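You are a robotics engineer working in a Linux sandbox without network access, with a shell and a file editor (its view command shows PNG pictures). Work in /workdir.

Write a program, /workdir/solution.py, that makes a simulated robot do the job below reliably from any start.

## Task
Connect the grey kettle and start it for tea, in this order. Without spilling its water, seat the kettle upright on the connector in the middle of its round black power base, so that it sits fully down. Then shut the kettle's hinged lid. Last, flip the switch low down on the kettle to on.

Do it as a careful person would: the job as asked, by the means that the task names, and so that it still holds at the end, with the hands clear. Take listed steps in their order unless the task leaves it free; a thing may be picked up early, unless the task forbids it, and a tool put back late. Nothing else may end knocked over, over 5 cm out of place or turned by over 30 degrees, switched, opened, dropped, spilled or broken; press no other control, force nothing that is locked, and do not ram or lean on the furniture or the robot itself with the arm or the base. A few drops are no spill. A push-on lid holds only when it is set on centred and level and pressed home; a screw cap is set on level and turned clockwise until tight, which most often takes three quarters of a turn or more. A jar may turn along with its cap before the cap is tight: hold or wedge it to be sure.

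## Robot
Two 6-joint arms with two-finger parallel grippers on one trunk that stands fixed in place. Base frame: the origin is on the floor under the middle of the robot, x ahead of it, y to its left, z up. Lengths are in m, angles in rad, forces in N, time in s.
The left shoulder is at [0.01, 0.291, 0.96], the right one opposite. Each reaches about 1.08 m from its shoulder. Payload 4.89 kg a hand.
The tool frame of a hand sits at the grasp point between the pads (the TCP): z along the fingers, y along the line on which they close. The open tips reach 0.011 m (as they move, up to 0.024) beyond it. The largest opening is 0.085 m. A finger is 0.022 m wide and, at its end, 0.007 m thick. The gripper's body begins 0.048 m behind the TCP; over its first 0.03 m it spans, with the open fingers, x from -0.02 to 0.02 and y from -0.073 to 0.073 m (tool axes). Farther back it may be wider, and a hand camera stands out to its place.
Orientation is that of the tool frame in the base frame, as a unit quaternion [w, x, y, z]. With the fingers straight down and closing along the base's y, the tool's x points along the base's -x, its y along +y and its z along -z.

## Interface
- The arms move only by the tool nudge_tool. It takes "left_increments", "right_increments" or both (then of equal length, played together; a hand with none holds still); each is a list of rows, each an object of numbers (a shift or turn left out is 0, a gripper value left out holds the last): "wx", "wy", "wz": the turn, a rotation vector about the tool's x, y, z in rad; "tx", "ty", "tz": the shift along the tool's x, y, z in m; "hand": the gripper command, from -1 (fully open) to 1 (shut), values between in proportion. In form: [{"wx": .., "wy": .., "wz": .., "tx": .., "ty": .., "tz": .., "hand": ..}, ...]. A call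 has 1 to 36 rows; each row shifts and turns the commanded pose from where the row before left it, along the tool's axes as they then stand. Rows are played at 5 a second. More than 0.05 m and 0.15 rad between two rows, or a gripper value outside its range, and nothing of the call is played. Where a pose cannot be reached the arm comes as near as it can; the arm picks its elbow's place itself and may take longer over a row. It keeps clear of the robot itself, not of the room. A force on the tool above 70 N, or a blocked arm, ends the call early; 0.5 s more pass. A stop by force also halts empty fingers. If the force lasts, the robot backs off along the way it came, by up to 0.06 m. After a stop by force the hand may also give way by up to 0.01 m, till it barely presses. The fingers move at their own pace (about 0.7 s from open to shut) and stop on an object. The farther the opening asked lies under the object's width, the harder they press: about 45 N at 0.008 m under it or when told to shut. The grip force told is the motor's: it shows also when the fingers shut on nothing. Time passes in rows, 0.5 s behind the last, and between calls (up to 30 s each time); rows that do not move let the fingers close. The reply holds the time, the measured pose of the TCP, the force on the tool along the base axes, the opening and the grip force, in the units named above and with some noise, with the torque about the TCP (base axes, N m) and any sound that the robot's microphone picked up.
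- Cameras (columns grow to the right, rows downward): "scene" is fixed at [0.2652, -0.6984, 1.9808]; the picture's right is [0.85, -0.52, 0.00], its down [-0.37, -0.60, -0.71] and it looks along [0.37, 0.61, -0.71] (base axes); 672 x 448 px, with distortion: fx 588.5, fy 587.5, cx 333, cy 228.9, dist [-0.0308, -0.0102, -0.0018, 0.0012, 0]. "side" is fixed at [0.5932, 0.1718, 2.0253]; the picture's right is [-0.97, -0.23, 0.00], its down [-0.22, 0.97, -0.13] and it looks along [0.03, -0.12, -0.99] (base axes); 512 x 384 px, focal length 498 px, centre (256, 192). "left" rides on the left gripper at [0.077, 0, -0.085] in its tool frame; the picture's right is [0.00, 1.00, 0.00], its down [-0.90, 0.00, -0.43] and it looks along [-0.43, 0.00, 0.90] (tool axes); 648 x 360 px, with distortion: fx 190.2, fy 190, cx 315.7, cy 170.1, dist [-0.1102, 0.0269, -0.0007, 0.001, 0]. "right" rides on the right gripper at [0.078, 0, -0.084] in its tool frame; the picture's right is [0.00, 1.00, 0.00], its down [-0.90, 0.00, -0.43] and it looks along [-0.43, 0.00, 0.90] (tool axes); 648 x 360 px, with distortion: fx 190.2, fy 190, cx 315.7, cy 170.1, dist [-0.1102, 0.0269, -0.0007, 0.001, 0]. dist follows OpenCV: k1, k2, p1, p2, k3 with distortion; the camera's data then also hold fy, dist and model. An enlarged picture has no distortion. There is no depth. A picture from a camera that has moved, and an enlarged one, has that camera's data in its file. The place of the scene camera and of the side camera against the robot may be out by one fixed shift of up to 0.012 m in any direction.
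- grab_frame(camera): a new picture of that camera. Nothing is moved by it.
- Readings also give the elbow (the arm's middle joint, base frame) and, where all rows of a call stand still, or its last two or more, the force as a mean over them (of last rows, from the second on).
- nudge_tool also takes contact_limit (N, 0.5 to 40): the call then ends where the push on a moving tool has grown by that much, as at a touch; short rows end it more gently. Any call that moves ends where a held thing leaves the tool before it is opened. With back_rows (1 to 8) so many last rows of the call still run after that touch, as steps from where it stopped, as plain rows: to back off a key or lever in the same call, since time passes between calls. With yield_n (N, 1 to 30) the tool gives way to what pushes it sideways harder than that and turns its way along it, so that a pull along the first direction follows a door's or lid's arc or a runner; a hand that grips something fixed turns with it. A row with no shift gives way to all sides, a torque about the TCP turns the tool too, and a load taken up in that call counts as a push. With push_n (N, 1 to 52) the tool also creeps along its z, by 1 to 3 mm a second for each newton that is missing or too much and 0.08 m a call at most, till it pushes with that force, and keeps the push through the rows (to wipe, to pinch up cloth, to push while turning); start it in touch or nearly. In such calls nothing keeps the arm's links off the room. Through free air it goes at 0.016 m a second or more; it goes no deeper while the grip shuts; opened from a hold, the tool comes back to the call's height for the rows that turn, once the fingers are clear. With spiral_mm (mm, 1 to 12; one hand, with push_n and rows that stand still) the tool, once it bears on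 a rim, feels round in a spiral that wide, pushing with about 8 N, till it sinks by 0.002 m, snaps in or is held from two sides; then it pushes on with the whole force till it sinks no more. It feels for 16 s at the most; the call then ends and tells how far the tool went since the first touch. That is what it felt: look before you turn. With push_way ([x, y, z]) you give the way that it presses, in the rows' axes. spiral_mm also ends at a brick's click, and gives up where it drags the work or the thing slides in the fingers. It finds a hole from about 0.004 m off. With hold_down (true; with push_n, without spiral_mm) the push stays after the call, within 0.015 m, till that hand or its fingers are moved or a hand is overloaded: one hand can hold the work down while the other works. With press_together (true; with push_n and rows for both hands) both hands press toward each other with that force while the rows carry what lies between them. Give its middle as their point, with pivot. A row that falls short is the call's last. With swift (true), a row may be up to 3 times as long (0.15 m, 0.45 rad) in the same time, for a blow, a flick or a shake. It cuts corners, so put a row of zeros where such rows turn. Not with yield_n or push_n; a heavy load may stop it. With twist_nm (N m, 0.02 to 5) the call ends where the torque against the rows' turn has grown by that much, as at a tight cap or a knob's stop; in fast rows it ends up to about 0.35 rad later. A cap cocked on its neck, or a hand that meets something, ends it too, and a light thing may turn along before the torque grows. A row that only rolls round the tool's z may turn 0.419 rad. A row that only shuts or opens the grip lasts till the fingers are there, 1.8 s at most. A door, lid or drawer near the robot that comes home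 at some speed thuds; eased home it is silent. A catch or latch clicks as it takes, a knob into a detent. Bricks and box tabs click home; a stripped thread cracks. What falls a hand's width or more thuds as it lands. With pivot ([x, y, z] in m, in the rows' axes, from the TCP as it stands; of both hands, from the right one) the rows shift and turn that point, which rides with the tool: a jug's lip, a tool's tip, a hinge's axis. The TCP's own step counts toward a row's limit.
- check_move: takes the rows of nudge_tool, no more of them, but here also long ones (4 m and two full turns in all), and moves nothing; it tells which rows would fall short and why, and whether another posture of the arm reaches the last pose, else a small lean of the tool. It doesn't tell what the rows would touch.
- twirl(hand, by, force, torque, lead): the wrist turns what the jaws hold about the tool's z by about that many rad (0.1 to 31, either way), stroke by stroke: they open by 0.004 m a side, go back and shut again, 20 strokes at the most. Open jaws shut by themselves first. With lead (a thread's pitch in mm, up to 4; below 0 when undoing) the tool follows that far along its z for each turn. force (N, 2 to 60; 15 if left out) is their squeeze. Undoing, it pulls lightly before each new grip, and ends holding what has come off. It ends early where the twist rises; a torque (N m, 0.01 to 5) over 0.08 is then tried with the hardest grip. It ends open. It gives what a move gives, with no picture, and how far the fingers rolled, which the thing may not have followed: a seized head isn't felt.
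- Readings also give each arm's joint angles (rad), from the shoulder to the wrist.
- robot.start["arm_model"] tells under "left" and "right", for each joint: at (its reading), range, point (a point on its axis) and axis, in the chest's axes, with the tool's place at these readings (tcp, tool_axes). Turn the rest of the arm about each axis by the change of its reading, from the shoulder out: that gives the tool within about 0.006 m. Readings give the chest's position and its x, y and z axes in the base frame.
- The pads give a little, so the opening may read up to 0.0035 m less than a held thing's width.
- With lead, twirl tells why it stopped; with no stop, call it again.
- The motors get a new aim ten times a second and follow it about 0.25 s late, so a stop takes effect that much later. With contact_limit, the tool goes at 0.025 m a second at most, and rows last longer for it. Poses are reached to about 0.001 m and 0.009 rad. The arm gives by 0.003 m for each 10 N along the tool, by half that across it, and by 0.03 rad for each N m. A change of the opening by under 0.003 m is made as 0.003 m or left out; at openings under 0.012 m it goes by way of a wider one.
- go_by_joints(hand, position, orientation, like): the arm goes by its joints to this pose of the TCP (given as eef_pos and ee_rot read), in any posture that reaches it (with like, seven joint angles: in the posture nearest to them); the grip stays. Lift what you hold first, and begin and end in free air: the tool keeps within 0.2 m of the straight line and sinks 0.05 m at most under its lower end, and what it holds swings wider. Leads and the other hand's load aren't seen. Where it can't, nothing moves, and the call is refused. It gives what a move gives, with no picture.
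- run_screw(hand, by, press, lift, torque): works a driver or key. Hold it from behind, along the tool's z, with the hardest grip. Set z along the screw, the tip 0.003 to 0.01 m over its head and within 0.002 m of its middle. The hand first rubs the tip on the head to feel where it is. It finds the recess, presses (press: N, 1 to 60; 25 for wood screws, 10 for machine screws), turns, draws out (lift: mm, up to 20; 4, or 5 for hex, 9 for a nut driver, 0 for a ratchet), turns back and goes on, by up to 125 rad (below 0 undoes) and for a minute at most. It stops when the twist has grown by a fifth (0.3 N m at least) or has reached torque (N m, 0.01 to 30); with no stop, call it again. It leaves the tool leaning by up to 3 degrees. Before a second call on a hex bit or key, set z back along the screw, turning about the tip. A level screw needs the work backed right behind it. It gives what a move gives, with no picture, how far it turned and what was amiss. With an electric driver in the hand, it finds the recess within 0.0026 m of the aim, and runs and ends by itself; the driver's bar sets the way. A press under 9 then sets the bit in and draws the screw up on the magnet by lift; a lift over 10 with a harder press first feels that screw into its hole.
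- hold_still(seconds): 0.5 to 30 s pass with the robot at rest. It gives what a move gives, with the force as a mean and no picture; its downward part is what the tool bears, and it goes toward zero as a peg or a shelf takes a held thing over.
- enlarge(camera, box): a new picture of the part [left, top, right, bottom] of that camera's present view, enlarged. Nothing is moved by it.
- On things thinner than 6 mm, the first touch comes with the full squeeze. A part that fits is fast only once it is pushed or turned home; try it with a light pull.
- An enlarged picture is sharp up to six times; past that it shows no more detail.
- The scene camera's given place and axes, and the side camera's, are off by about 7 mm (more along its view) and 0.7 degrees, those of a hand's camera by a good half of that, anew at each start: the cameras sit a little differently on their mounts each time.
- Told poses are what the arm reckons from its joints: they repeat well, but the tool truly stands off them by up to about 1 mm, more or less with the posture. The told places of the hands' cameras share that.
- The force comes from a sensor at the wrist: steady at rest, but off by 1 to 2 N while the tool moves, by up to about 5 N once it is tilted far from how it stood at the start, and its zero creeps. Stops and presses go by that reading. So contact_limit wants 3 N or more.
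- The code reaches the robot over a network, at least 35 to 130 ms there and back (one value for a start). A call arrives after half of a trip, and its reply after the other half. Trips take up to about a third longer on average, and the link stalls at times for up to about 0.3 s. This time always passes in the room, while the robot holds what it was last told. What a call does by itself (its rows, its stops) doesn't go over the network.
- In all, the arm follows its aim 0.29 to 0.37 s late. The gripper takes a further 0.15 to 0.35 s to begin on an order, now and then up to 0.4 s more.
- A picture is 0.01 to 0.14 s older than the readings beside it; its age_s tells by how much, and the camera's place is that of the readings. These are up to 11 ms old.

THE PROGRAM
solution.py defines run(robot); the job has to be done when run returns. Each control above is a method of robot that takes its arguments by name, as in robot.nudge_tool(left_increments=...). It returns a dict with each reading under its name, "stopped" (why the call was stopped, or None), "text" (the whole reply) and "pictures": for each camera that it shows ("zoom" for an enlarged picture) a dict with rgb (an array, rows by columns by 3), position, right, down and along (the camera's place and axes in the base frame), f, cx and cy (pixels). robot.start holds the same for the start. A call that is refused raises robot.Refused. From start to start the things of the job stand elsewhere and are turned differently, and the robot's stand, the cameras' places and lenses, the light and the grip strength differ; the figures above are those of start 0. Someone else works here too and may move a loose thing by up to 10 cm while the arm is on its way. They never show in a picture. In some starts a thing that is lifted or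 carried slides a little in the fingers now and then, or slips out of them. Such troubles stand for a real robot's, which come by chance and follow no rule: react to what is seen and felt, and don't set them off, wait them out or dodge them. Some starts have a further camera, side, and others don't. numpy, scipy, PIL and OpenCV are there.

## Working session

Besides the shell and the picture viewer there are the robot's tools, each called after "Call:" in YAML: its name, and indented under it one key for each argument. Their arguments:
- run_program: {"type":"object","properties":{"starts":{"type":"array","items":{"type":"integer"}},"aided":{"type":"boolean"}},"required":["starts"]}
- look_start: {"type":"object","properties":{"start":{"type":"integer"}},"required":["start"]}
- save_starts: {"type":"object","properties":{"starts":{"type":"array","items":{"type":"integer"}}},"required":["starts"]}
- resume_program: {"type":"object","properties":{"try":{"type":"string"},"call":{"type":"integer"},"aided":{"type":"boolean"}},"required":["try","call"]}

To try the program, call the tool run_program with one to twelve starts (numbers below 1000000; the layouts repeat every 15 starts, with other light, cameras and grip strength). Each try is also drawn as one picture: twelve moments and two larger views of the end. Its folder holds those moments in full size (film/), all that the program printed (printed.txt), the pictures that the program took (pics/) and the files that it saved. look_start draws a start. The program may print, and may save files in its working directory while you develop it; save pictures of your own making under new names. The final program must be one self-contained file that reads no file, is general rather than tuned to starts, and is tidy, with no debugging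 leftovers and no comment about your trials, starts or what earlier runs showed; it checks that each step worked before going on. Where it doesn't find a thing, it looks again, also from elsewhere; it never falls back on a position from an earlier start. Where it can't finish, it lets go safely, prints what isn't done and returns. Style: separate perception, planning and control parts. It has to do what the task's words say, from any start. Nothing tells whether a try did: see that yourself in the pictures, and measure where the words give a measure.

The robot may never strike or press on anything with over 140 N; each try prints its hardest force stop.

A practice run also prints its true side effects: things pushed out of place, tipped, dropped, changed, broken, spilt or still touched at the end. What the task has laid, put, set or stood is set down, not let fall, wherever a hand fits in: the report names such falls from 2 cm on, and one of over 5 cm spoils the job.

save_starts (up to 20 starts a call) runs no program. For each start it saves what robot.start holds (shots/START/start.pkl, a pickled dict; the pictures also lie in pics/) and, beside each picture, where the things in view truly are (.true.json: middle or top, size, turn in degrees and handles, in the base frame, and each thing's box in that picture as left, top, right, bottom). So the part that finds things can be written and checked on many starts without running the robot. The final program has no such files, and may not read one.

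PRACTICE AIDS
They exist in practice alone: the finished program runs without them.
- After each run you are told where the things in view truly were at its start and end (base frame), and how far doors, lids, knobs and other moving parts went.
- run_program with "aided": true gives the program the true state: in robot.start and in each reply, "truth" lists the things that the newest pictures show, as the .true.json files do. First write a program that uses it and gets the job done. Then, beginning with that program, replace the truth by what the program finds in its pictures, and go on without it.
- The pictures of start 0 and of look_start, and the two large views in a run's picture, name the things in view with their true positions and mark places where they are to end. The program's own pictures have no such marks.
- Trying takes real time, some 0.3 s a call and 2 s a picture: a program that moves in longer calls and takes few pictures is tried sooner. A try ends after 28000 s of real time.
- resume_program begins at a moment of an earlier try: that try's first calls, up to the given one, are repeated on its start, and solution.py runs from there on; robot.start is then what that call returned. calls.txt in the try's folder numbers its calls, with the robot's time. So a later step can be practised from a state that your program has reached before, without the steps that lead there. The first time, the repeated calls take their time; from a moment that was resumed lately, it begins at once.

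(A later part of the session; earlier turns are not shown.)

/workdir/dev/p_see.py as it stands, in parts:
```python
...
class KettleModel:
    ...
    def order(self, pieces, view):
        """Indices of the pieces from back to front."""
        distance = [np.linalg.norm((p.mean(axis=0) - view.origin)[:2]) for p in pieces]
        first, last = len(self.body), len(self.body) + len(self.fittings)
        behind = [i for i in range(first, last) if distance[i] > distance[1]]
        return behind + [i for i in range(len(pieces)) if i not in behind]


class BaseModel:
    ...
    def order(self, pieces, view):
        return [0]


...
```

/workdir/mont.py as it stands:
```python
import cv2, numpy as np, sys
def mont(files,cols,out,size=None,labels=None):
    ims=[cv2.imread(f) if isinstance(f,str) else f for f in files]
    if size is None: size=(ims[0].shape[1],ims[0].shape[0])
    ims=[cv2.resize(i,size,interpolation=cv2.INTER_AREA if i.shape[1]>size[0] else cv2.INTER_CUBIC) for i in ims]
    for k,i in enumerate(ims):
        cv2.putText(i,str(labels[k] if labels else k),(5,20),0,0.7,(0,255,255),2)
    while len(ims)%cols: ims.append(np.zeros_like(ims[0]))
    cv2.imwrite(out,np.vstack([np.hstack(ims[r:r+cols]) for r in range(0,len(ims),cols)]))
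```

Call:
run_program:
  starts: [324,325,326,330,337,340,345,352,355,358,1001,1002]

```text
start 324: the program ran to its end; ended at 280 s after 163 calls; force stops 0; side effects: none; picture: runs/045_start324/film.png
truly, at the start (base frame, m): kettle middle [0.577, 0.149, 0.998], turned 96.0 degrees; kettle base middle [0.84, 0.261, 0.911], turned 4.0 degrees; kettle lid middle [0.574, 0.171, 1.156], turned to 82.0 degrees (shut 0.0, open 82.0); kettle switch middle [0.671, 0.184, 0.922], turned to 0.0 degrees (shut 0.0, open 14.0)
truly, at the end (base frame, m): kettle middle [0.824, 0.234, 1.014], turned -124.0 degrees; kettle base middle [0.84, 0.261, 0.911], turned 4.0 degrees; kettle lid middle [0.84, 0.257, 1.115], turned to -0.0 degrees (shut 0.0, open 82.0); kettle switch middle [0.732, 0.268, 0.929], turned to 14.0 degrees (shut 0.0, open 14.0)
truly, parts that move: kettle lid turns from 0 (shut) to 82 (open) degrees: 82 at the start, -0 to 82 on the way, -0 at the end; kettle switch turns from 0 (shut) to 14 (open) degrees: 0 at the start, 0 to 14 on the way, 14 at the end; toaster lever slides from 0 (shut) to 76 (open) mm: -0 at the start, -0 to -0 on the way, -0 at the end; sandwich press lid turns from 0 (shut) to 100 (open) degrees: -0 at the start, -0 to -0 on the way, -0 at the end; toaster browning dial turns from 0 (shut) to 250 (open) degrees: 100 at the start, 100 to 100 on the way, 100 at the end; toaster cancel button slides from 0 (shut) to 2 (open) mm: -0 at the start, -0 to -0 on the way, -0 at the end; sandwich press switch turns from -7 (shut) to 7 (open) degrees: -7 at the start, -7 to -7 on the way, -7 at the end; top drawer slides from 0 (shut) to 475 (open) mm: 0 at the start, 0 to 0 on the way, 0 at the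 end
The kettle is seated, shut and on.

start 325: the program ran to its end; ended at 397 s after 249 calls; force stops 0; side effects: none; picture: runs/045_start325/film.png
truly, at the start (base frame, m): kettle middle [0.59, 0.108, 0.998], turned 110.0 degrees; kettle base middle [0.969, 0.219, 0.911], turned 83.0 degrees; kettle lid middle [0.582, 0.129, 1.156], turned to 82.0 degrees (shut 0.0, open 82.0); kettle switch middle [0.673, 0.164, 0.922], turned to 0.0 degrees (shut 0.0, open 14.0)
truly, at the end (base frame, m): kettle middle [0.953, 0.194, 1.014], turned -132.0 degrees; kettle base middle [0.975, 0.221, 0.911], turned 79.0 degrees; kettle lid middle [0.972, 0.214, 1.115], turned to -0.0 degrees (shut 0.0, open 82.0); kettle switch middle [0.866, 0.24, 0.929], turned to 14.0 degrees (shut 0.0, open 14.0)
truly, parts that move: kettle lid turns from 0 (shut) to 82 (open) degrees: 82 at the start, -0 to 82 on the way, -0 at the end; kettle switch turns from 0 (shut) to 14 (open) degrees: 0 at the start, 0 to 14 on the way, 14 at the end; toaster lever slides from 0 (shut) to 76 (open) mm: -0 at the start, -0 to -0 on the way, -0 at the end; toaster browning dial turns from 0 (shut) to 250 (open) degrees: 100 at the start, 100 to 100 on the way, 100 at the end; sandwich press lid turns from 0 (shut) to 100 (open) degrees: -0 at the start, -0 to -0 on the way, -0 at the end; top drawer slides from 0 (shut) to 475 (open) mm: 0 at the start, 0 to 0 on the way, 0 at the end; sandwich press switch turns from -7 (shut) to 7 (open) degrees: -7 at the start, -7 to -7 on the way, -7 at the end; kitchen scale tare button slides from 0 (shut) to 2 (open) mm: -0 at the start, -0 to -0 on the way, -0 at the end
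The kettle is seated, shut and on.

start 326: the program ran to its end; ended at 265 s after 154 calls; force stops 0; side effects: none; picture: runs/045_start326/film.png
truly, at the start (base frame, m): kettle middle [0.484, 0.008, 0.998], turned 179.0 degrees; kettle base middle [0.74, 0.217, 0.911], turned -94.0 degrees; kettle lid middle [0.462, 0.007, 1.156], turned to 82.0 degrees (shut 0.0, open 82.0); kettle switch middle [0.462, 0.105, 0.922], turned to 0.0 degrees (shut 0.0, open 14.0)
truly, at the end (base frame, m): kettle middle [0.717, 0.197, 1.014], turned -138.0 degrees; kettle base middle [0.74, 0.217, 0.911], turned -94.0 degrees; kettle lid middle [0.738, 0.215, 1.115], turned to -0.0 degrees (shut 0.0, open 82.0); kettle switch middle [0.635, 0.252, 0.929], turned to 14.0 degrees (shut 0.0, open 14.0)
truly, parts that move: kettle lid turns from 0 (shut) to 82 (open) degrees: 82 at the start, -0 to 82 on the way, -0 at the end; kettle switch turns from 0 (shut) to 14 (open) degrees: 0 at the start, 0 to 14 on the way, 14 at the end; toaster lever slides from 0 (shut) to 76 (open) mm: -0 at the start, -0 to -0 on the way, -0 at the end; sandwich press lid turns from 0 (shut) to 100 (open) degrees: -0 at the start, -0 to -0 on the way, -0 at the end; sandwich press switch turns from -7 (shut) to 7 (open) degrees: -7 at the start, -7 to -7 on the way, -7 at the end; top drawer slides from 0 (shut) to 475 (open) mm: 0 at the start, 0 to 0 on the way, 0 at the end; toaster browning dial turns from 0 (shut) to 250 (open) degrees: 100 at the start, 100 to 100 on the way, 100 at the end; kitchen scale tare button slides from 0 (shut) to 2 (open) mm: -0 at the start, -0 to -0 on the way, -0 at the end
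The kettle is seated, shut and on.

start 330: the program ran to its end; ended at 276 s after 168 calls; force stops 0; side effects: none; picture: runs/045_start330/film.png
truly, at the start (base frame, m): kettle middle [0.604, -0.012, 0.998], turned 163.0 degrees; kettle base middle [0.974, 0.189, 0.911], turned 50.0 degrees; kettle lid middle [0.583, -0.006, 1.156], turned to 82.0 degrees (shut 0.0, open 82.0); kettle switch middle [0.609, 0.087, 0.922], turned to 0.0 degrees (shut 0.0, open 14.0)
truly, at the end (base frame, m): kettle middle [0.949, 0.171, 1.014], turned -142.0 degrees; kettle base middle [0.979, 0.193, 0.911], turned 44.0 degrees; kettle lid middle [0.971, 0.188, 1.115], turned to -0.0 degrees (shut 0.0, open 82.0); kettle switch middle [0.871, 0.232, 0.929], turned to 14.0 degrees (shut 0.0, open 14.0)
truly, parts that move: kettle lid turns from 0 (shut) to 82 (open) degrees: 82 at the start, -0 to 82 on the way, -0 at the end; kettle switch turns from 0 (shut) to 14 (open) degrees: 0 at the start, 0 to 14 on the way, 14 at the end; sandwich press switch turns from -7 (shut) to 7 (open) degrees: -7 at the start, -7 to -7 on the way, -7 at the end; sandwich press lid turns from 0 (shut) to 100 (open) degrees: -0 at the start, -0 to -0 on the way, -0 at the end; top drawer slides from 0 (shut) to 475 (open) mm: 0 at the start, 0 to 0 on the way, 0 at the end; kitchen scale tare button slides from 0 (shut) to 2 (open) mm: -0 at the start, -0 to -0 on the way, -0 at the end; toaster lever slides from 0 (shut) to 76 (open) mm: -0 at the start, -0 to -0 on the way, -0 at the end; toaster browning dial turns from 0 (shut) to 250 (open) degrees: 100 at the start, 100 to 100 on the way, 100 at the end
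The kettle is seated, shut and on.

start 337: the program ran to its end; ended at 405 s after 300 calls; force stops 0; side effects: none; picture: runs/045_start337/film.png
truly, at the start (base frame, m): kettle middle [0.475, 0.04, 0.998], turned -86.0 degrees; kettle base middle [0.95, 0.255, 0.911], turned 96.0 degrees; kettle lid middle [0.477, 0.018, 1.156], turned to 82.0 degrees (shut 0.0, open 82.0); kettle switch middle [0.38, 0.009, 0.922], turned to 0.0 degrees (shut 0.0, open 14.0)
truly, at the end (base frame, m): kettle middle [0.934, 0.229, 1.014], turned -127.0 degrees; kettle base middle [0.958, 0.257, 0.911], turned 91.0 degrees; kettle lid middle [0.951, 0.251, 1.115], turned to -0.0 degrees (shut 0.0, open 82.0); kettle switch middle [0.844, 0.267, 0.929], turned to 14.0 degrees (shut 0.0, open 14.0)
truly, parts that move: kettle lid turns from 0 (shut) to 82 (open) degrees: 82 at the start, -0 to 82 on the way, -0 at the end; kettle switch turns from 0 (shut) to 14 (open) degrees: 0 at the start, 0 to 14 on the way, 14 at the end; toaster lever slides from 0 (shut) to 76 (open) mm: -0 at the start, -0 to -0 on the way, -0 at the end; sandwich press lid turns from 0 (shut) to 100 (open) degrees: -0 at the start, -0 to -0 on the way, -0 at the end; sandwich press switch turns from -7 (shut) to 7 (open) degrees: -7 at the start, -7 to -7 on the way, -7 at the end; kitchen scale tare button slides from 0 (shut) to 2 (open) mm: -0 at the start, -0 to -0 on the way, -0 at the end; top drawer slides from 0 (shut) to 475 (open) mm: 0 at the start, 0 to 0 on the way, 0 at the end; toaster browning dial turns from 0 (shut) to 250 (open) degrees: 100 at the start, 100 to 100 on the way, 100 at the end
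The kettle is seated, shut and on.

start 340: the program ran to its end; ended at 352 s after 222 calls; force stops 0; side effects: none; picture: runs/045_start340/film.png
truly, at the start (base frame, m): kettle middle [0.59, 0.108, 0.998], turned 110.0 degrees; kettle base middle [0.969, 0.219, 0.911], turned 83.0 degrees; kettle lid middle [0.582, 0.129, 1.156], turned to 82.0 degrees (shut 0.0, open 82.0); kettle switch middle [0.673, 0.164, 0.922], turned to 0.0 degrees (shut 0.0, open 14.0)
truly, at the end (base frame, m): kettle middle [0.95, 0.196, 1.014], turned -131.0 degrees; kettle base middle [0.974, 0.221, 0.911], turned 79.0 degrees; kettle lid middle [0.969, 0.217, 1.115], turned to -0.0 degrees (shut 0.0, open 82.0); kettle switch middle [0.863, 0.241, 0.929], turned to 14.0 degrees (shut 0.0, open 14.0)
truly, parts that move: kettle lid turns from 0 (shut) to 82 (open) degrees: 82 at the start, -0 to 82 on the way, -0 at the end; kettle switch turns from 0 (shut) to 14 (open) degrees: 0 at the start, 0 to 14 on the way, 14 at the end; toaster lever slides from 0 (shut) to 76 (open) mm: -0 at the start, -0 to -0 on the way, -0 at the end; toaster browning dial turns from 0 (shut) to 250 (open) degrees: 100 at the start, 100 to 100 on the way, 100 at the end; sandwich press lid turns from 0 (shut) to 100 (open) degrees: -0 at the start, -0 to -0 on the way, -0 at the end; top drawer slides from 0 (shut) to 475 (open) mm: 0 at the start, 0 to 0 on the way, 0 at the end; kitchen scale tare button slides from 0 (shut) to 2 (open) mm: -0 at the start, -0 to -0 on the way, -0 at the end; sandwich press switch turns from -7 (shut) to 7 (open) degrees: -7 at the start, -7 to -7 on the way, -7 at the end
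The kettle is seated, shut and on.

start 345: the program ran to its end; ended at 330 s after 208 calls; force stops 0; side effects: none; picture: runs/045_start345/film.png
truly, at the start (base frame, m): kettle middle [0.604, -0.012, 0.998], turned 163.0 degrees; kettle base middle [0.974, 0.189, 0.911], turned 50.0 degrees; kettle lid middle [0.583, -0.006, 1.156], turned to 82.0 degrees (shut 0.0, open 82.0); kettle switch middle [0.609, 0.087, 0.922], turned to 0.0 degrees (shut 0.0, open 14.0)
truly, at the end (base frame, m): kettle middle [0.953, 0.168, 1.014], turned -137.0 degrees; kettle base middle [0.979, 0.194, 0.911], turned 44.0 degrees; kettle lid middle [0.974, 0.187, 1.115], turned to -0.0 degrees (shut 0.0, open 82.0); kettle switch middle [0.871, 0.223, 0.929], turned to 14.0 degrees (shut 0.0, open 14.0)
truly, parts that move: kettle lid turns from 0 (shut) to 82 (open) degrees: 82 at the start, -0 to 82 on the way, -0 at the end; kettle switch turns from 0 (shut) to 14 (open) degrees: 0 at the start, 0 to 14 on the way, 14 at the end; sandwich press switch turns from -7 (shut) to 7 (open) degrees: -7 at the start, -7 to -7 on the way, -7 at the end; sandwich press lid turns from 0 (shut) to 100 (open) degrees: -0 at the start, -0 to -0 on the way, -0 at the end; top drawer slides from 0 (shut) to 475 (open) mm: 0 at the start, 0 to 0 on the way, 0 at the end; kitchen scale tare button slides from 0 (shut) to 2 (open) mm: -0 at the start, -0 to -0 on the way, -0 at the end; toaster lever slides from 0 (shut) to 76 (open) mm: -0 at the start, -0 to -0 on the way, -0 at the end; toaster browning dial turns from 0 (shut) to 250 (open) degrees: 100 at the start, 100 to 100 on the way, 100 at the end
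The kettle is seated, shut and on.

start 352: the program ran to its end; ended at 355 s after 233 calls; force stops 0; side effects: none; picture: runs/045_start352/film.png
truly, at the start (base frame, m): kettle middle [0.475, 0.04, 0.998], turned -86.0 degrees; kettle base middle [0.95, 0.255, 0.911], turned 96.0 degrees; kettle lid middle [0.477, 0.018, 1.156], turned to 82.0 degrees (shut 0.0, open 82.0); kettle switch middle [0.38, 0.009, 0.922], turned to 0.0 degrees (shut 0.0, open 14.0)
truly, at the end (base frame, m): kettle middle [0.938, 0.23, 1.014], turned -125.0 degrees; kettle base middle [0.961, 0.258, 0.911], turned 90.0 degrees; kettle lid middle [0.955, 0.253, 1.115], turned to -0.0 degrees (shut 0.0, open 82.0); kettle switch middle [0.847, 0.266, 0.929], turned to 14.0 degrees (shut 0.0, open 14.0)
truly, parts that move: kettle lid turns from 0 (shut) to 82 (open) degrees: 82 at the start, -0 to 82 on the way, -0 at the end; kettle switch turns from 0 (shut) to 14 (open) degrees: 0 at the start, 0 to 14 on the way, 14 at the end; toaster lever slides from 0 (shut) to 76 (open) mm: -0 at the start, -0 to -0 on the way, -0 at the end; sandwich press switch turns from -7 (shut) to 7 (open) degrees: -7 at the start, -7 to -7 on the way, -7 at the end; sandwich press lid turns from 0 (shut) to 100 (open) degrees: -0 at the start, -0 to -0 on the way, -0 at the end; kitchen scale tare button slides from 0 (shut) to 2 (open) mm: -0 at the start, -0 to -0 on the way, -0 at the end; top drawer slides from 0 (shut) to 475 (open) mm: 0 at the start, 0 to 0 on the way, 0 at the end; toaster browning dial turns from 0 (shut) to 250 (open) degrees: 100 at the start, 100 to 100 on the way, 100 at the end
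The kettle is seated, shut and on.

start 355: the program ran to its end; ended at 334 s after 210 calls; force stops 0; side effects: none; picture: runs/045_start355/film.png
truly, at the start (base frame, m): kettle middle [0.59, 0.108, 0.998], turned 110.0 degrees; kettle base middle [0.969, 0.219, 0.911], turned 83.0 degrees; kettle lid middle [0.582, 0.129, 1.156], turned to 82.0 degrees (shut 0.0, open 82.0); kettle switch middle [0.673, 0.164, 0.922], turned to 0.0 degrees (shut 0.0, open 14.0)
truly, at the end (base frame, m): kettle middle [0.954, 0.193, 1.014], turned -132.0 degrees; kettle base middle [0.975, 0.221, 0.911], turned 79.0 degrees; kettle lid middle [0.973, 0.213, 1.115], turned to -0.0 degrees (shut 0.0, open 82.0); kettle switch middle [0.867, 0.239, 0.929], turned to 14.0 degrees (shut 0.0, open 14.0)
truly, parts that move: kettle lid turns from 0 (shut) to 82 (open) degrees: 82 at the start, -0 to 82 on the way, -0 at the end; kettle switch turns from 0 (shut) to 14 (open) degrees: 0 at the start, 0 to 14 on the way, 14 at the end; toaster lever slides from 0 (shut) to 76 (open) mm: -0 at the start, -0 to -0 on the way, -0 at the end; toaster browning dial turns from 0 (shut) to 250 (open) degrees: 100 at the start, 100 to 100 on the way, 100 at the end; sandwich press lid turns from 0 (shut) to 100 (open) degrees: -0 at the start, -0 to -0 on the way, -0 at the end; top drawer slides from 0 (shut) to 475 (open) mm: 0 at the start, 0 to 0 on the way, 0 at the end; sandwich press switch turns from -7 (shut) to 7 (open) degrees: -7 at the start, -7 to -7 on the way, -7 at the end; kitchen scale tare button slides from 0 (shut) to 2 (open) mm: -0 at the start, -0 to -0 on the way, -0 at the end
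The kettle is seated, shut and on.

start 358: the program ran to its end; ended at 309 s after 173 calls; force stops 0; side effects: none; picture: runs/045_start358/film.png
truly, at the start (base frame, m): kettle middle [0.529, -0.047, 0.998], turned 61.0 degrees; kettle base middle [0.925, 0.19, 0.911], turned 66.0 degrees; kettle lid middle [0.539, -0.028, 1.156], turned to 82.0 degrees (shut 0.0, open 82.0); kettle switch middle [0.625, -0.073, 0.922], turned to 0.0 degrees (shut 0.0, open 14.0)
truly, at the end (base frame, m): kettle middle [0.9, 0.17, 1.014], turned -143.0 degrees; kettle base middle [0.926, 0.191, 0.911], turned 65.0 degrees; kettle lid middle [0.923, 0.187, 1.115], turned to -0.0 degrees (shut 0.0, open 82.0); kettle switch middle [0.824, 0.232, 0.929], turned to 14.0 degrees (shut 0.0, open 14.0)
truly, parts that move: kettle lid turns from 0 (shut) to 82 (open) degrees: 82 at the start, -0 to 82 on the way, -0 at the end; kettle switch turns from 0 (shut) to 14 (open) degrees: 0 at the start, 0 to 14 on the way, 14 at the end; toaster lever slides from 0 (shut) to 76 (open) mm: -0 at the start, -0 to -0 on the way, -0 at the end; sandwich press lid turns from 0 (shut) to 100 (open) degrees: -0 at the start, -0 to -0 on the way, -0 at the end; sandwich press switch turns from -7 (shut) to 7 (open) degrees: -7 at the start, -7 to -7 on the way, -7 at the end; top drawer slides from 0 (shut) to 475 (open) mm: 0 at the start, 0 to 0 on the way, 0 at the end; kitchen scale tare button slides from 0 (shut) to 2 (open) mm: -0 at the start, -0 to -0 on the way, -0 at the end; toaster browning dial turns from 0 (shut) to 250 (open) degrees: 100 at the start, 100 to 100 on the way, 100 at the end
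The kettle is seated, shut and on.

start 1001: the program ran to its end; ended at 264 s after 158 calls; force stops 0; side effects: none; picture: runs/045_start1001/film.png
truly, at the start (base frame, m): kettle middle [0.484, 0.008, 0.998], turned 179.0 degrees; kettle base middle [0.74, 0.217, 0.911], turned -94.0 degrees; kettle lid middle [0.462, 0.007, 1.156], turned to 82.0 degrees (shut 0.0, open 82.0); kettle switch middle [0.462, 0.105, 0.922], turned to 0.0 degrees (shut 0.0, open 14.0)
truly, at the end (base frame, m): kettle middle [0.716, 0.197, 1.014], turned -137.0 degrees; kettle base middle [0.74, 0.217, 0.911], turned -94.0 degrees; kettle lid middle [0.737, 0.215, 1.115], turned to -0.0 degrees (shut 0.0, open 82.0); kettle switch middle [0.634, 0.251, 0.929], turned to 14.0 degrees (shut 0.0, open 14.0)
truly, parts that move: kettle lid turns from 0 (shut) to 82 (open) degrees: 82 at the start, -0 to 82 on the way, -0 at the end; kettle switch turns from 0 (shut) to 14 (open) degrees: 0 at the start, 0 to 14 on the way, 14 at the end; toaster lever slides from 0 (shut) to 76 (open) mm: -0 at the start, -0 to -0 on the way, -0 at the end; sandwich press switch turns from -7 (shut) to 7 (open) degrees: -7 at the start, -7 to -7 on the way, -7 at the end; sandwich press lid turns from 0 (shut) to 100 (open) degrees: -0 at the start, -0 to -0 on the way, -0 at the end; top drawer slides from 0 (shut) to 475 (open) mm: 0 at the start, 0 to 0 on the way, 0 at the end; kitchen scale tare button slides from 0 (shut) to 2 (open) mm: -0 at the start, -0 to -0 on the way, -0 at the end; toaster browning dial turns from 0 (shut) to 250 (open) degrees: 100 at the start, 100 to 100 on the way, 100 at the end
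The kettle is seated, shut and on.

start 1002: the program ran to its end; ended at 311 s after 175 calls; force stops 0; side effects: none; picture: runs/045_start1002/film.png
truly, at the start (base frame, m): kettle middle [0.62, 0.19, 0.998], turned -7.0 degrees; kettle base middle [1.05, 0.24, 0.911], turned -67.0 degrees; kettle lid middle [0.642, 0.188, 1.156], turned to 82.0 degrees (shut 0.0, open 82.0); kettle switch middle [0.633, 0.091, 0.922], turned to 0.0 degrees (shut 0.0, open 14.0)
truly, at the end (base frame, m): kettle middle [1.032, 0.215, 1.014], turned -126.0 degrees; kettle base middle [1.05, 0.24, 0.911], turned -67.0 degrees; kettle lid middle [1.049, 0.237, 1.115], turned to -0.0 degrees (shut 0.0, open 82.0); kettle switch middle [0.941, 0.252, 0.929], turned to 14.0 degrees (shut 0.0, open 14.0)
truly, parts that move: kettle lid turns from 0 (shut) to 82 (open) degrees: 82 at the start, -0 to 82 on the way, -0 at the end; kettle switch turns from 0 (shut) to 14 (open) degrees: 0 at the start, 0 to 14 on the way, 14 at the end; toaster lever slides from 0 (shut) to 76 (open) mm: -0 at the start, -0 to -0 on the way, -0 at the end; toaster browning dial turns from 0 (shut) to 250 (open) degrees: 100 at the start, 100 to 100 on the way, 100 at the end; sandwich press lid turns from 0 (shut) to 100 (open) degrees: -0 at the start, -0 to -0 on the way, -0 at the end; sandwich press switch turns from -7 (shut) to 7 (open) degrees: -7 at the start, -7 to -7 on the way, -7 at the end; toaster cancel button slides from 0 (shut) to 2 (open) mm: -0 at the start, -0 to -0 on the way, -0 at the end
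The kettle is seated, shut and on.
```

```bash
cd /workdir; python - <<'E'
from mont import *
import glob
ims=[];lab=[]
for d in sorted(glob.glob('runs/043_*')+glob.glob('runs/045_*')):
    z=sorted(glob.glob(d+'/pics/*_zoom.png'))
    for f,t in ((z[-7],''),(z[-1],'end')):
        ims.append((255*(cv2.imread(f)/255.)**0.75).astype(np.uint8)); lab.append(t or d.split('start')[1])
mont(ims,12,'view/order.png',size=(130,190),labels=lab)
E
cmp solution.py final_v2.py && cmp solution.py runs/045_start324/solution.py && echo same
```

```text
same
```

View /workdir/view/order.png

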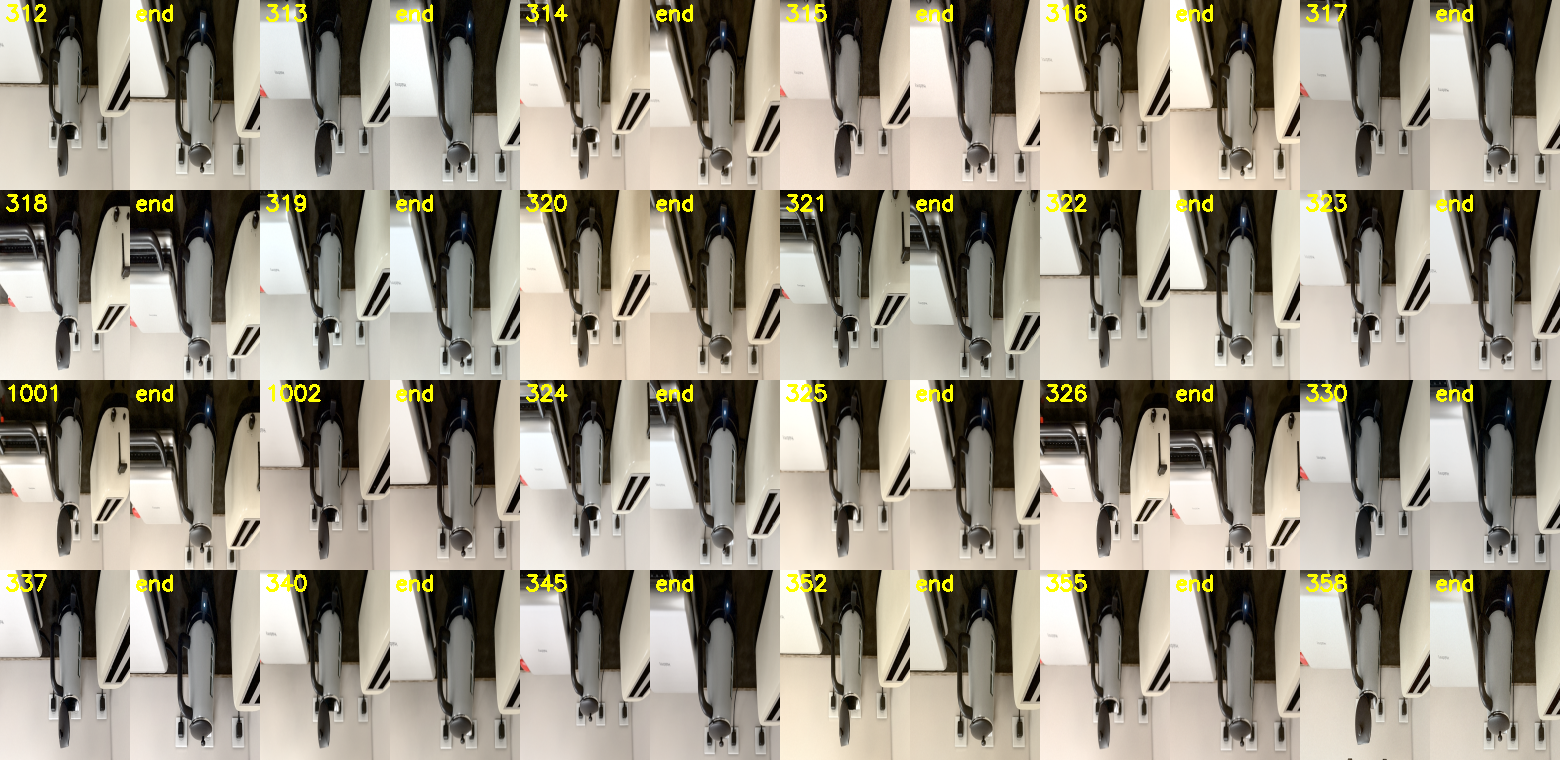

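```bash
cd /workdir; cmp solution.py final_v2.py && echo same; ls runs/045_start345; cat runs/045_start345/printed.txt; ls runs/045_start345/pics/*.png | tail -50; tail -90 runs/045_start345/calls.txt | cut -c1-200
```

```text
same
calls.txt
film
film.png
pics
printed.txt
solution.py
The kettle is seated, shut and on.
runs/045_start345/pics/040_zoom.png
runs/045_start345/pics/051_zoom.png
runs/045_start345/pics/054_zoom.png
runs/045_start345/pics/058_zoom.png
runs/045_start345/pics/062_zoom.png
runs/045_start345/pics/064_zoom.png
runs/045_start345/pics/072_zoom.png
runs/045_start345/pics/082_zoom.png
runs/045_start345/pics/084_zoom.png
runs/045_start345/pics/088_zoom.png
runs/045_start345/pics/090_zoom.png
runs/045_start345/pics/093_zoom.png
runs/045_start345/pics/095_zoom.png
runs/045_start345/pics/099_zoom.png
runs/045_start345/pics/101_zoom.png
runs/045_start345/pics/105_zoom.png
runs/045_start345/pics/107_zoom.png
runs/045_start345/pics/112_zoom.png
runs/045_start345/pics/114_zoom.png
runs/045_start345/pics/116_zoom.png
runs/045_start345/pics/120_zoom.png
runs/045_start345/pics/122_zoom.png
runs/045_start345/pics/125_zoom.png
runs/045_start345/pics/127_zoom.png
runs/045_start345/pics/131_zoom.png
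runs/045_start345/pics/133_zoom.png
runs/045_start345/pics/136_zoom.png
runs/045_start345/pics/138_zoom.png
runs/045_start345/pics/142_zoom.png
runs/045_start345/pics/144_zoom.png
runs/045_start345/pics/147_zoom.png
runs/045_start345/pics/149_zoom.png
runs/045_start345/pics/153_zoom.png
runs/045_start345/pics/155_zoom.png
runs/045_start345/pics/168_zoom.png
runs/045_start345/pics/170_zoom.png
runs/045_start345/pics/174_zoom.png
runs/045_start345/pics/176_zoom.png
runs/045_start345/pics/179_zoom.png
runs/045_start345/pics/181_zoom.png
runs/045_start345/pics/192_zoom.png
runs/045_start345/pics/195_zoom.png
runs/045_start345/pics/204_zoom.png
runs/045_start345/pics/208_zoom.png
runs/045_start345/pics/215_zoom.png
runs/045_start345/pics/218_zoom.png
runs/045_start345/pics/226_zoom.png
runs/045_start345/pics/229_zoom.png
runs/045_start345/pics/237_zoom.png
runs/045_start345/pics/240_zoom.png
119 182.1 s enlarge
120 185.0 s nudge_tool
121 186.0 s hold_still
122 186.1 s enlarge
123 187.2 s hold_still
124 187.3 s enlarge
125 189.8 s nudge_tool
126 190.9 s hold_still
127 191.0 s enlarge
128 192.1 s hold_still
129 192.1 s enlarge
130 194.2 s nudge_tool
131 195.5 s nudge_tool
132 196.8 s nudge_tool
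133 198.1 s nudge_tool
134 199.4 s nudge_tool
135 200.7 s nudge_tool
136 202.0 s nudge_tool
137 203.3 s nudge_tool
138 204.6 s nudge_tool
139 205.9 s nudge_tool
140 206.9 s hold_still
141 207.0 s enlarge
142 208.1 s hold_still
143 208.1 s enlarge
144 213.7 s nudge_tool
145 214.7 s hold_still
146 214.8 s enlarge
147 215.9 s hold_still
148 215.9 s enlarge
149 217.9 s nudge_tool
150 219.0 s hold_still
151 219.1 s enlarge
152 220.2 s hold_still
153 220.2 s enlarge
154 224.6 s nudge_tool
155 226.1 s nudge_tool
156 232.7 s nudge_tool
157 236.0 s nudge_tool
158 238.7 s nudge_tool
159 242.8 s go_by_joints
160 246.1 s nudge_tool
161 247.2 s hold_still
162 247.3 s enlarge
163 249.2 s nudge_tool
164 250.3 s hold_still
165 250.3 s enlarge
166 252.5 s nudge_tool
167 254.8 s nudge_tool
168 258.5 s nudge_tool
169 260.6 s hold_still
170 262.2 s nudge_tool
171 264.6 s nudge_tool
172 265.6 s hold_still
173 265.7 s enlarge
174 267.6 s nudge_tool
175 268.7 s hold_still
176 268.7 s enlarge
177 272.6 s nudge_tool
178 277.1 s nudge_tool
179 278.8 s nudge_tool
180 281.3 s nudge_tool
181 282.4 s hold_still
182 282.4 s enlarge
183 284.4 s nudge_tool
184 285.4 s hold_still
185 285.5 s enlarge
186 286.8 s nudge_tool
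187 290.3 s nudge_tool
188 295.2 s nudge_tool
189 297.1 s nudge_tool
190 299.6 s nudge_tool
191 300.6 s hold_still
192 300.7 s enlarge
193 302.6 s nudge_tool
194 303.7 s hold_still
195 303.7 s enlarge
196 308.8 s nudge_tool
197 312.4 s nudge_tool
198 314.3 s nudge_tool
199 316.6 s nudge_tool
200 319.1 s nudge_tool
201 320.2 s hold_still
202 320.3 s enlarge
203 322.2 s nudge_tool
204 323.2 s hold_still
205 323.3 s enlarge
206 325.4 s nudge_tool
207 327.1 s nudge_tool
208 330.0 s nudge_tool
```

```bash
cd /workdir; cat mont.py; sed -n 1,400p src/e_job.py
```

```text
import cv2, numpy as np, sys
def mont(files,cols,out,size=None,labels=None):
    ims=[cv2.imread(f) if isinstance(f,str) else f for f in files]
    if size is None: size=(ims[0].shape[1],ims[0].shape[0])
    ims=[cv2.resize(i,size,interpolation=cv2.INTER_AREA if i.shape[1]>size[0] else cv2.INTER_CUBIC) for i in ims]
    for k,i in enumerate(ims):
        cv2.putText(i,str(labels[k] if labels else k),(5,20),0,0.7,(0,255,255),2)
    while len(ims)%cols: ims.append(np.zeros_like(ims[0]))
    cv2.imwrite(out,np.vstack([np.hstack(ims[r:r+cols]) for r in range(0,len(ims),cols)]))
# ------------------------------------------------------------------------------------------------
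# The job
# ------------------------------------------------------------------------------------------------

# Places for the left hand to look from: TCP (x, y, height over the worktop), heading, tilt, roll.
FRONT_STATIONS = [((0.34, 0.10, 0.48), 0, 18, 0), ((0.45, 0.22, 0.48), -60, 20, 0), ((0.40, 0.03, 0.44), 45, 30, 0)]
LANE_STATIONS = [((0.66, 0.20, 0.44), 0, 20, 0), ((0.60, 0.20, 0.44), 0, 28, 80)]
OTHER_STATIONS = [((0.52, 0.05, 0.46), 20, 35, 0), ((0.42, 0.05, 0.48), -40, 15, 0), ((0.55, 0.26, 0.46), -10, 25, 0)]
# The right hand watches the carried kettle from the first on the front strip and from the second in the lane.
WATCH_STATIONS = [((0.56, -0.14, 0.47), 90, 20, 0), ((0.58, 0.04, 0.48), 30, 35, 0)]

HANGS_FREE, RESTS = 9.0, 3.5  # what the hand bears of the kettle, in N
SLIGHT_SLIP, UNSAFE_SLIP = 0.004, 0.016  # of the handle on the finger
LID_FORCES, SWITCH_FORCES = (20, 30, 40, 40), (18, 24, 32)  # for the first try and the later ones


def go_to_station(arm, station):
    position, heading, tilt, roll = station
    pose = leaning(np.add(position, WORKTOP * UP), rad(heading), rad(tilt), rad(roll))
    if np.linalg.norm(pose[0] - arm.aim[0]) + np.linalg.norm(pose[1] - arm.aim[1]) > 0.001:
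        arm.swing(pose, rad(heading - roll))


class Job:
    def __init__(self, robot):
        self.left, self.right = Arm(robot, "left"), Arm(robot, "right")
        self.eye, self.watcher = Eye(robot, self.left), Eye(robot, self.right)
        self.room = self.reach = self.lane = self.base = self.kettle = None
        self.held = None  # while the kettle hangs on the left hand: its pose in the tool's frame

    # Looking

    def views_from(self, stations, eye):
        self.left.set_wrist(flipped=False)
        views = []
        for place in stations:
            go_to_station(eye.arm, place)
            views.append(eye.look())
        return views

    def park(self, arm):
        y = -0.5 if arm is self.right else min(0.32, self.room.wall - 0.25)
        arm.swing(leaning((0.3, y, WORKTOP + 0.46), 0.0, 0.0), 0.0)

    def survey(self):
        """Calibrate the cameras, measure the worktop's edges and take a first look for the kettle."""
        self.park(self.right)
        views = self.views_from(LANE_STATIONS + FRONT_STATIONS[::-1], self.eye)
        self.eye.mount, agreeing = calibrate(views, [])
        if agreeing < 80:
            views = self.views_from(OTHER_STATIONS, self.eye) + views
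            self.eye.mount, agreeing = calibrate(views, [])
        self.room = next(filter(None, map(measure_room, views[::-1])), None)
        if agreeing < 30 or self.room is None:
            self.room = None
            raise Setback("the worktop was not made out")
        self.reach = Reach(self.left.shoulder, self.room)
        self.park(self.left)
        self.watcher.mount, _ = calibrate(self.views_from(WATCH_STATIONS[::-1], self.watcher), views)
        self.park(self.right)
        kettle, quality = search_kettle(views[-3:])
        self.kettle = kettle if quality > GOOD_FIT else None

    def find_kettle(self):
        for stations in (FRONT_STATIONS, LANE_STATIONS, OTHER_STATIONS):
            views = self.views_from(stations, self.eye)
            kettle, quality = search_kettle(views)
            if quality < GOOD_FIT or kettle[X] > self.room.front + 0.25:
                kettle, quality = fit(KETTLE, kettle, FLOATING, views, (0.02, 0.014, 0.010, 0.006, 0.004, 0.0025))
            if quality > GOOD_FIT:
                return kettle
        raise Setback("the kettle was not found")

    def find_base(self):
        for stations in (LANE_STATIONS, OTHER_STATIONS):
            base, _ = search_base(self.views_from(stations, self.eye))
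            position, axes = self.reach.facing(base[:3], rad(27), 0.5)
            self.left.move((np.r_[position[:2], max(position[Z], WORKTOP + 0.39)], axes))
            base, quality = fit(BASE, base, (X, Y), [self.eye.look(BASE, base)])
            if quality > GOOD_FIT:
                self.base, self.lane = base, measure_lane(self.eye.look(), base)
                return
        raise Setback("the power base was not found")

    def check_base(self):
        """With the kettle in the lane, let the right hand's camera see whether the base has been moved."""
        go_to_station(self.right, WATCH_STATIONS[1])
        base, quality = fit(BASE, self.base, (X, Y), [self.watcher.look(BASE, self.base)])
        if quality < GOOD_FIT:
            base, _ = search_base([self.watcher.look()])
            base, quality = fit(BASE, base, (X, Y), [self.watcher.look(BASE, base)])
        if quality > GOOD_FIT and 0.007 < apart(base, self.base) < 0.13:
            self.base = base

    def check_kettle(self, expected):
        """Measure the kettle again from where the hand is. Returns whether it is about there."""
        kettle, quality = track_kettle([self.eye.look(KETTLE, expected)], expected)
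        self.kettle = kettle if quality > GOOD_FIT else None
        return self.kettle is not None

    def still_there(self, kettle):
        """Whether the kettle is seen to stand as it did."""
        seen, quality = track_kettle([self.eye.look(KETTLE, kettle)], kettle)
        return quality > GOOD_FIT and apart(seen, kettle) < 0.006 and abs(wrap(seen[YAW] - kettle[YAW])) < rad(4.5)

    def inspect(self):
        """Measure the kettle in the lane, with its tilt and its lid, from high and from low."""
        self.left.set_wrist(flipped=False)
        expected, views = self.kettle, []
        for tilt, distance in ((35, 0.50), (58, 0.46)):
            self.left.move(self.reach.facing(on_kettle(expected, 0.13 * UP), rad(tilt), distance))
            views.append(self.eye.look(KETTLE, expected))
        kettle, quality = track_kettle(views, expected, FLOATING + (LID,))
        self.kettle = kettle if quality > GOOD_FIT else None
        if self.kettle is None:
            raise Setback("the kettle is not where it was put")
        return views

    def find_again_if_lost(self):
        if self.kettle is None:
            self.kettle = self.find_kettle()
            self.inspect()

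    # Turning the kettle where it stands

    def turn_kettle(self):
        goal = parking_place(self.kettle, self.room)
        for arm in (self.left, self.right):
            reach = Reach(arm.shoulder, self.room)
            if plan_turn(self.kettle, goal, reach):
                break
        else:
            raise Setback("the kettle's handle is out of reach")
        self.left.set_wrist(flipped=False)
        if arm is self.right:
            self.park(self.left)
        try:
            self.pinch_and_turn(arm, reach, goal)
        finally:
            if arm is self.right:
                self.kettle = None
                self.park(arm)

    def pinch_and_turn(self, arm, reach, goal):
        def confirm():
            seen = self.kettle
            if arm is self.left and not (self.check_kettle(seen) and apart(self.kettle, seen) < 0.015):
                raise Setback("the kettle has moved")

        turn = plan_turn(self.kettle, goal, reach)
        hover = pinching(self.kettle, turn.descent, HIGH_HOVER, HOVER_OUT)
        arm.swing(hover, turn.descent)
        arm.grip(CLEAR_OF_HANDLE)
        confirm()
        descent = [hover] + orbit(self.kettle, turn)
        try:
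            if not arm.move(*descent[1:], speed=0.12):
                raise Setback("the hand was stopped on its way to the handle")
            confirm()
            self.pinch(arm, turn)
        except Setback:
            self.kettle = None
            arm.move(*descent[::-1], speed=0.12, opening=CLEAR_OF_HANDLE)
            raise
        offset = arm.pose[0] - pinching(self.kettle, turn.start)[0]
        stroke = turn_stroke(self.kettle, goal, turn)
        turned = arm.play([shifted(pose, offset * max(0, 1 - i / 8)) for i, pose in enumerate(stroke)], touch=25)
        arm.grip(CLEAR_OF_HANDLE)
        outward = -HOVER_OUT * arm.pose[1][:, 2] * [1, 1, 0] / np.sin(rad(18))
        arm.move(shifted(arm.pose, LOW_HOVER * UP + outward), shifted(arm.pose, HIGH_HOVER * UP + outward), speed=0.12)
        self.kettle = None
        if turned and arm is self.left:
            self.check_kettle(goal)

    def pinch(self, arm, turn):
        position = pinching(self.kettle, self.kettle[YAW] + np.pi)[0]
        pose = position, pinching(self.kettle, turn.start)[1]
        if not (arm.move(shifted(pose, 0.045 * UP)) and arm.move(pose, touch=6)):
            raise Setback("the fingers met something over the handle")
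        arm.grip(0.0)
        if not 0.015 < arm.opening < 0.034:
            arm.grip(CLEAR_OF_HANDLE)
            raise Setback("the fingers missed the handle")

    # Carrying the kettle

    def hook(self, from_base):
        """Put a finger through the handle and lift the kettle a little."""
        arm, kettle = self.left, self.kettle
        arm.set_wrist(flipped=True)
        arm.grip(LOOSE.opening)
        approach = way_out(kettle)[::-1] if from_base else way_in(kettle)
        arrived = arm.move(*approach, speed=0.15)
        if arrived and not from_base:
            arrived = self.still_there(kettle) and arm.move(hooking(kettle, LOOSE, BEFORE_HANDLE), exact=True, touch=8)
        if not (arrived and arm.move(hooking(kettle, LOOSE), exact=True, touch=5)):
            self.kettle = None
            arm.withdraw(*approach[::-1])
            raise Setback("the finger did not get through the handle")
        go_to_station(self.right, WATCH_STATIONS[from_base])
        arm.tare()
        self.lift(kettle, HIGH_CARRY if from_base else LOW_CARRY)

    def lift(self, kettle, height):
        """From the loose hold, brace the handle and raise the kettle's foot to that height."""
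        arm = self.left
        arm.move(hooking(kettle, SNUG), speed=0.03, opening=SNUG.opening)
        self.held = compose(inverse(arm.pose), pose_of(kettle))
        arm.move(shifted(arm.aim, (max(height - kettle[Z], 0.01) + 0.006) * UP), speed=0.03)
        self.check_hold(height)

    def square_up(self):
        """Loosen the hold on the resting kettle and turn the hand square to its handle. Returns its state."""
        arm, kettle = self.left, at_height(self.hanging(), lowest_edge(self.hanging()))
        for _ in range(4):
            arm.move(hooking(kettle, LOOSE), speed=0.02, exact=True, opening=LOOSE.opening)
            self.held = compose(inverse(arm.pose), pose_of(kettle))
            self.watch()
            kettle = self.hanging()
            if np.linalg.norm(hooking(kettle, LOOSE)[0] - arm.pose[0]) < 0.004 and abs(self.swivel()) < rad(3):
                break
        return kettle

    def hanging(self):
        return state_of(compose(self.left.pose, self.held), self.kettle[LID])

    def weight(self):
        """What the hand bears of the hanging kettle. The torque tells it more steadily than the force does."""
        lever = np.cross(UP, on_kettle(self.hanging(), BALANCE_POINT) - self.left.pose[0])
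        return self.left.load()[1] @ lever / (lever @ lever)

    def swivel(self):
        return wrap(self.hanging()[YAW] - hooked_yaw(self.left.pose))

    def slip(self):
        """How far the handle has crept toward the fingertip, or slid round between the fingers."""
        creep = (self.held[0] + self.held[1] @ BEND)[Z] + HANGS_BEHIND_TCP
        return max(creep, 0.04 * abs(self.swivel()))

    def watch(self):
        """Measure with both hands' cameras how the kettle sits on the finger."""
        go_to_station(self.right, WATCH_STATIONS[int(self.hanging()[X] > self.room.front + 0.22)])
        views = [eye.look(KETTLE, self.hanging()) for eye in (self.eye, self.watcher)]
        seen, quality = track_hanging(views, self.hanging())
        if quality > GOOD_FIT + 0.07 and np.linalg.norm(on_kettle(seen, BEND) - self.left.pose[0]) < 0.055:
            self.held = compose(inverse(self.left.pose), pose_of(seen))

    def check_hold(self, height):
        """Make sure that the kettle hangs upright at that height, and put it right if it has slid."""
        for _ in range(4):
            self.watch()
            if self.slip() > UNSAFE_SLIP:  # any correction in the air would make it slide on
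                return
            x, y, z = self.hanging()[:3]
            free = self.weight() > HANGS_FREE
            z = height if free else max(height, z + 0.008)
            pose = carrying(upright(x, y, z, hooked_yaw(self.left.pose)), self.held)
            if free and np.linalg.norm(pose[0] - self.left.pose[0]) < 0.005:
                return
            self.left.move(pose, speed=0.03, exact=True)
        if self.weight() < RESTS:
            self.let_go()
            raise Setback("the kettle is not on the hand")

    def carry_to(self, state, speed=0.05):
        """Returns whether the kettle got there."""
        for _ in range(3):
            headed = upright(*state[:3], state[YAW] - np.clip(self.swivel(), -rad(15), rad(15)))
            arrived = self.left.move(carrying(headed, self.held), speed=speed, exact=True, touch=20)
            self.check_hold(state[Z])
            if arrived:
                return True
        return False

    def sink(self, floor):
        """Go down in small steps till the kettle rests, or should have met the floor. Returns its state."""
        arm = self.left
        while -arm.load()[0, Z] > RESTS and self.hanging()[Z] > floor - 0.012:
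            if not arm.move(shifted(arm.aim, -0.0025 * UP)) and self.weight() > HANGS_FREE:
                break
        self.watch()
        return self.hanging()

    def lower_into_dish(self, goal, beside):
        """Lower the kettle, straight or by way of a state beside the goal.

        Returns whether it came to rest on the dish's floor. If not, it hangs over the base again."""
        height = HIGH_CARRY if beside is None else SKIMMING
        if beside is not None and self.carry_to(at_height(beside, HIGH_CARRY), speed=0.02):
            self.carry_to(at_height(beside, SKIMMING), speed=0.02)
        for _ in range(3):
            if apart(self.hanging(), goal) > 0.003 and self.slip() < UNSAFE_SLIP:
                self.carry_to(at_height(goal, height), speed=0.02)
        resting = self.sink(SEAT)
        borne = self.weight() > 2 * RESTS
        if is_seated(resting, goal, askew=rad(1.9 if borne else 0.4)):
            return True
        held_askew = borne and lowest_edge(resting) < SEAT + 0.003
        if self.slip() < SLIGHT_SLIP and not held_askew:
            self.left.move(shifted(self.left.aim, 0.02 * UP), speed=0.02)
            self.check_hold(HIGH_CARRY)
            return False
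        resting = self.square_up()
        if is_seated(resting, goal, askew=rad(0.4)):
            return True
        self.lift(resting, HIGH_CARRY)
        return False

    def let_go(self):
        """Take the finger out of the resting kettle's handle, giving way where it rubs, and go up."""
        arm, yaw = self.left, hooked_yaw(self.left.pose)
        kettle = upright(*(on_kettle(self.hanging(), BEND) - yawed(yaw) @ BEND), yaw)
        self.held = self.kettle = None
        self.park(self.right)
        for _ in range(10):
            if not arm.move(hooking(kettle, LOOSE), speed=0.02, exact=True, opening=LOOSE.opening):
                continue
            push = arm.load()[0]
            clear, beside, above = way_out(kettle)
            if np.linalg.norm(push) > 3.5:
                kettle[:3] += 0.003 * push / np.linalg.norm(push)
            elif arm.move(clear, beside, touch=5):
                arm.unloaded = None
                arm.withdraw(above)
                return
            else:
                kettle[Z] -= 0.003
        raise Stuck("the finger does not come out of the handle")

    def set_down(self):
        for _ in range(3):
            if -self.left.load()[0, Z] > RESTS:
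                self.sink(WORKTOP)
        self.let_go()

    def renew_hold(self, state):
        """Stand the kettle on the worktop under that state and take it up afresh."""
        if self.slip() < UNSAFE_SLIP:
            self.carry_to(state, speed=0.03)
        self.sink(WORKTOP)
        self.lift(self.square_up(), state[Z])

    def carry_along(self, route, passed):
        """Carry the kettle through the route's states, adding them to those passed. Returns whether it got through."""
        for state in route:
            if not self.carry_to(state):
                return False
            passed.append(state)
            if self.slip() > SLIGHT_SLIP and apart(state, self.base) > BASE_RADIUS + FOOT_RADIUS + 0.015:
                self.renew_hold(state)
        return True

    def put_back(self, route):
        """Carry the kettle back along its route and stand it on the worktop."""
        self.carry_along(route[::-1], [])
        self.set_down()

    def route_to_base(self):
        return carry_route(self.kettle, in_lane(self.base[X], self.base[Y], self.lane)[0], self.room)

    def bring_over_base(self, passed):
        """Carry the kettle along its route, with another look at the base before the last stretch."""
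        route = self.route_to_base()
        halt = max(self.base[X] - 0.21, route[0][X])
        if not self.carry_along([state for state in route if state[X] <= halt], passed):
            return False
        self.check_base()
        *route, goal = self.route_to_base()
        return self.carry_along([state for state in route if state[X] > passed[-1][X] + 0.05] + [goal], passed)

    def carry_to_base(self):
        self.find_base()
        self.hook(from_base=False)
        passed = []
        if not self.bring_over_base(passed):
            self.put_back(passed)
            raise Setback("the kettle met something on its way")
        ways = [None] + [beside_dish(self.base, self.lane, margin) for margin in (0.018, 0.008)] + [None]
        if not any(self.lower_into_dish(passed[-1], way) for way in ways):
            self.put_back(passed)
            raise Setback("the kettle did not go down into the base")
        seated = self.hanging()
        self.let_go()
        self.kettle = seated

    def carry_off_base(self):
        start = self.kettle
        self.hook(from_base=True)
        self.put_back(carry_route(parking_place(start, self.room), start, self.room))

    # The three steps; each returns whether its result was seen, and is repeated if it was not

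    def seat_kettle(self):
        """Do the next thing that is needed: turn the kettle, carry it to the base, or take it off to try anew."""
        if self.room is None:
            self.survey()
        if self.kettle is None:
            self.kettle = self.find_kettle()
        if self.base is None or apart(self.kettle, self.base) > 0.17:
            if not self.reach.can_hook(self.kettle):
```

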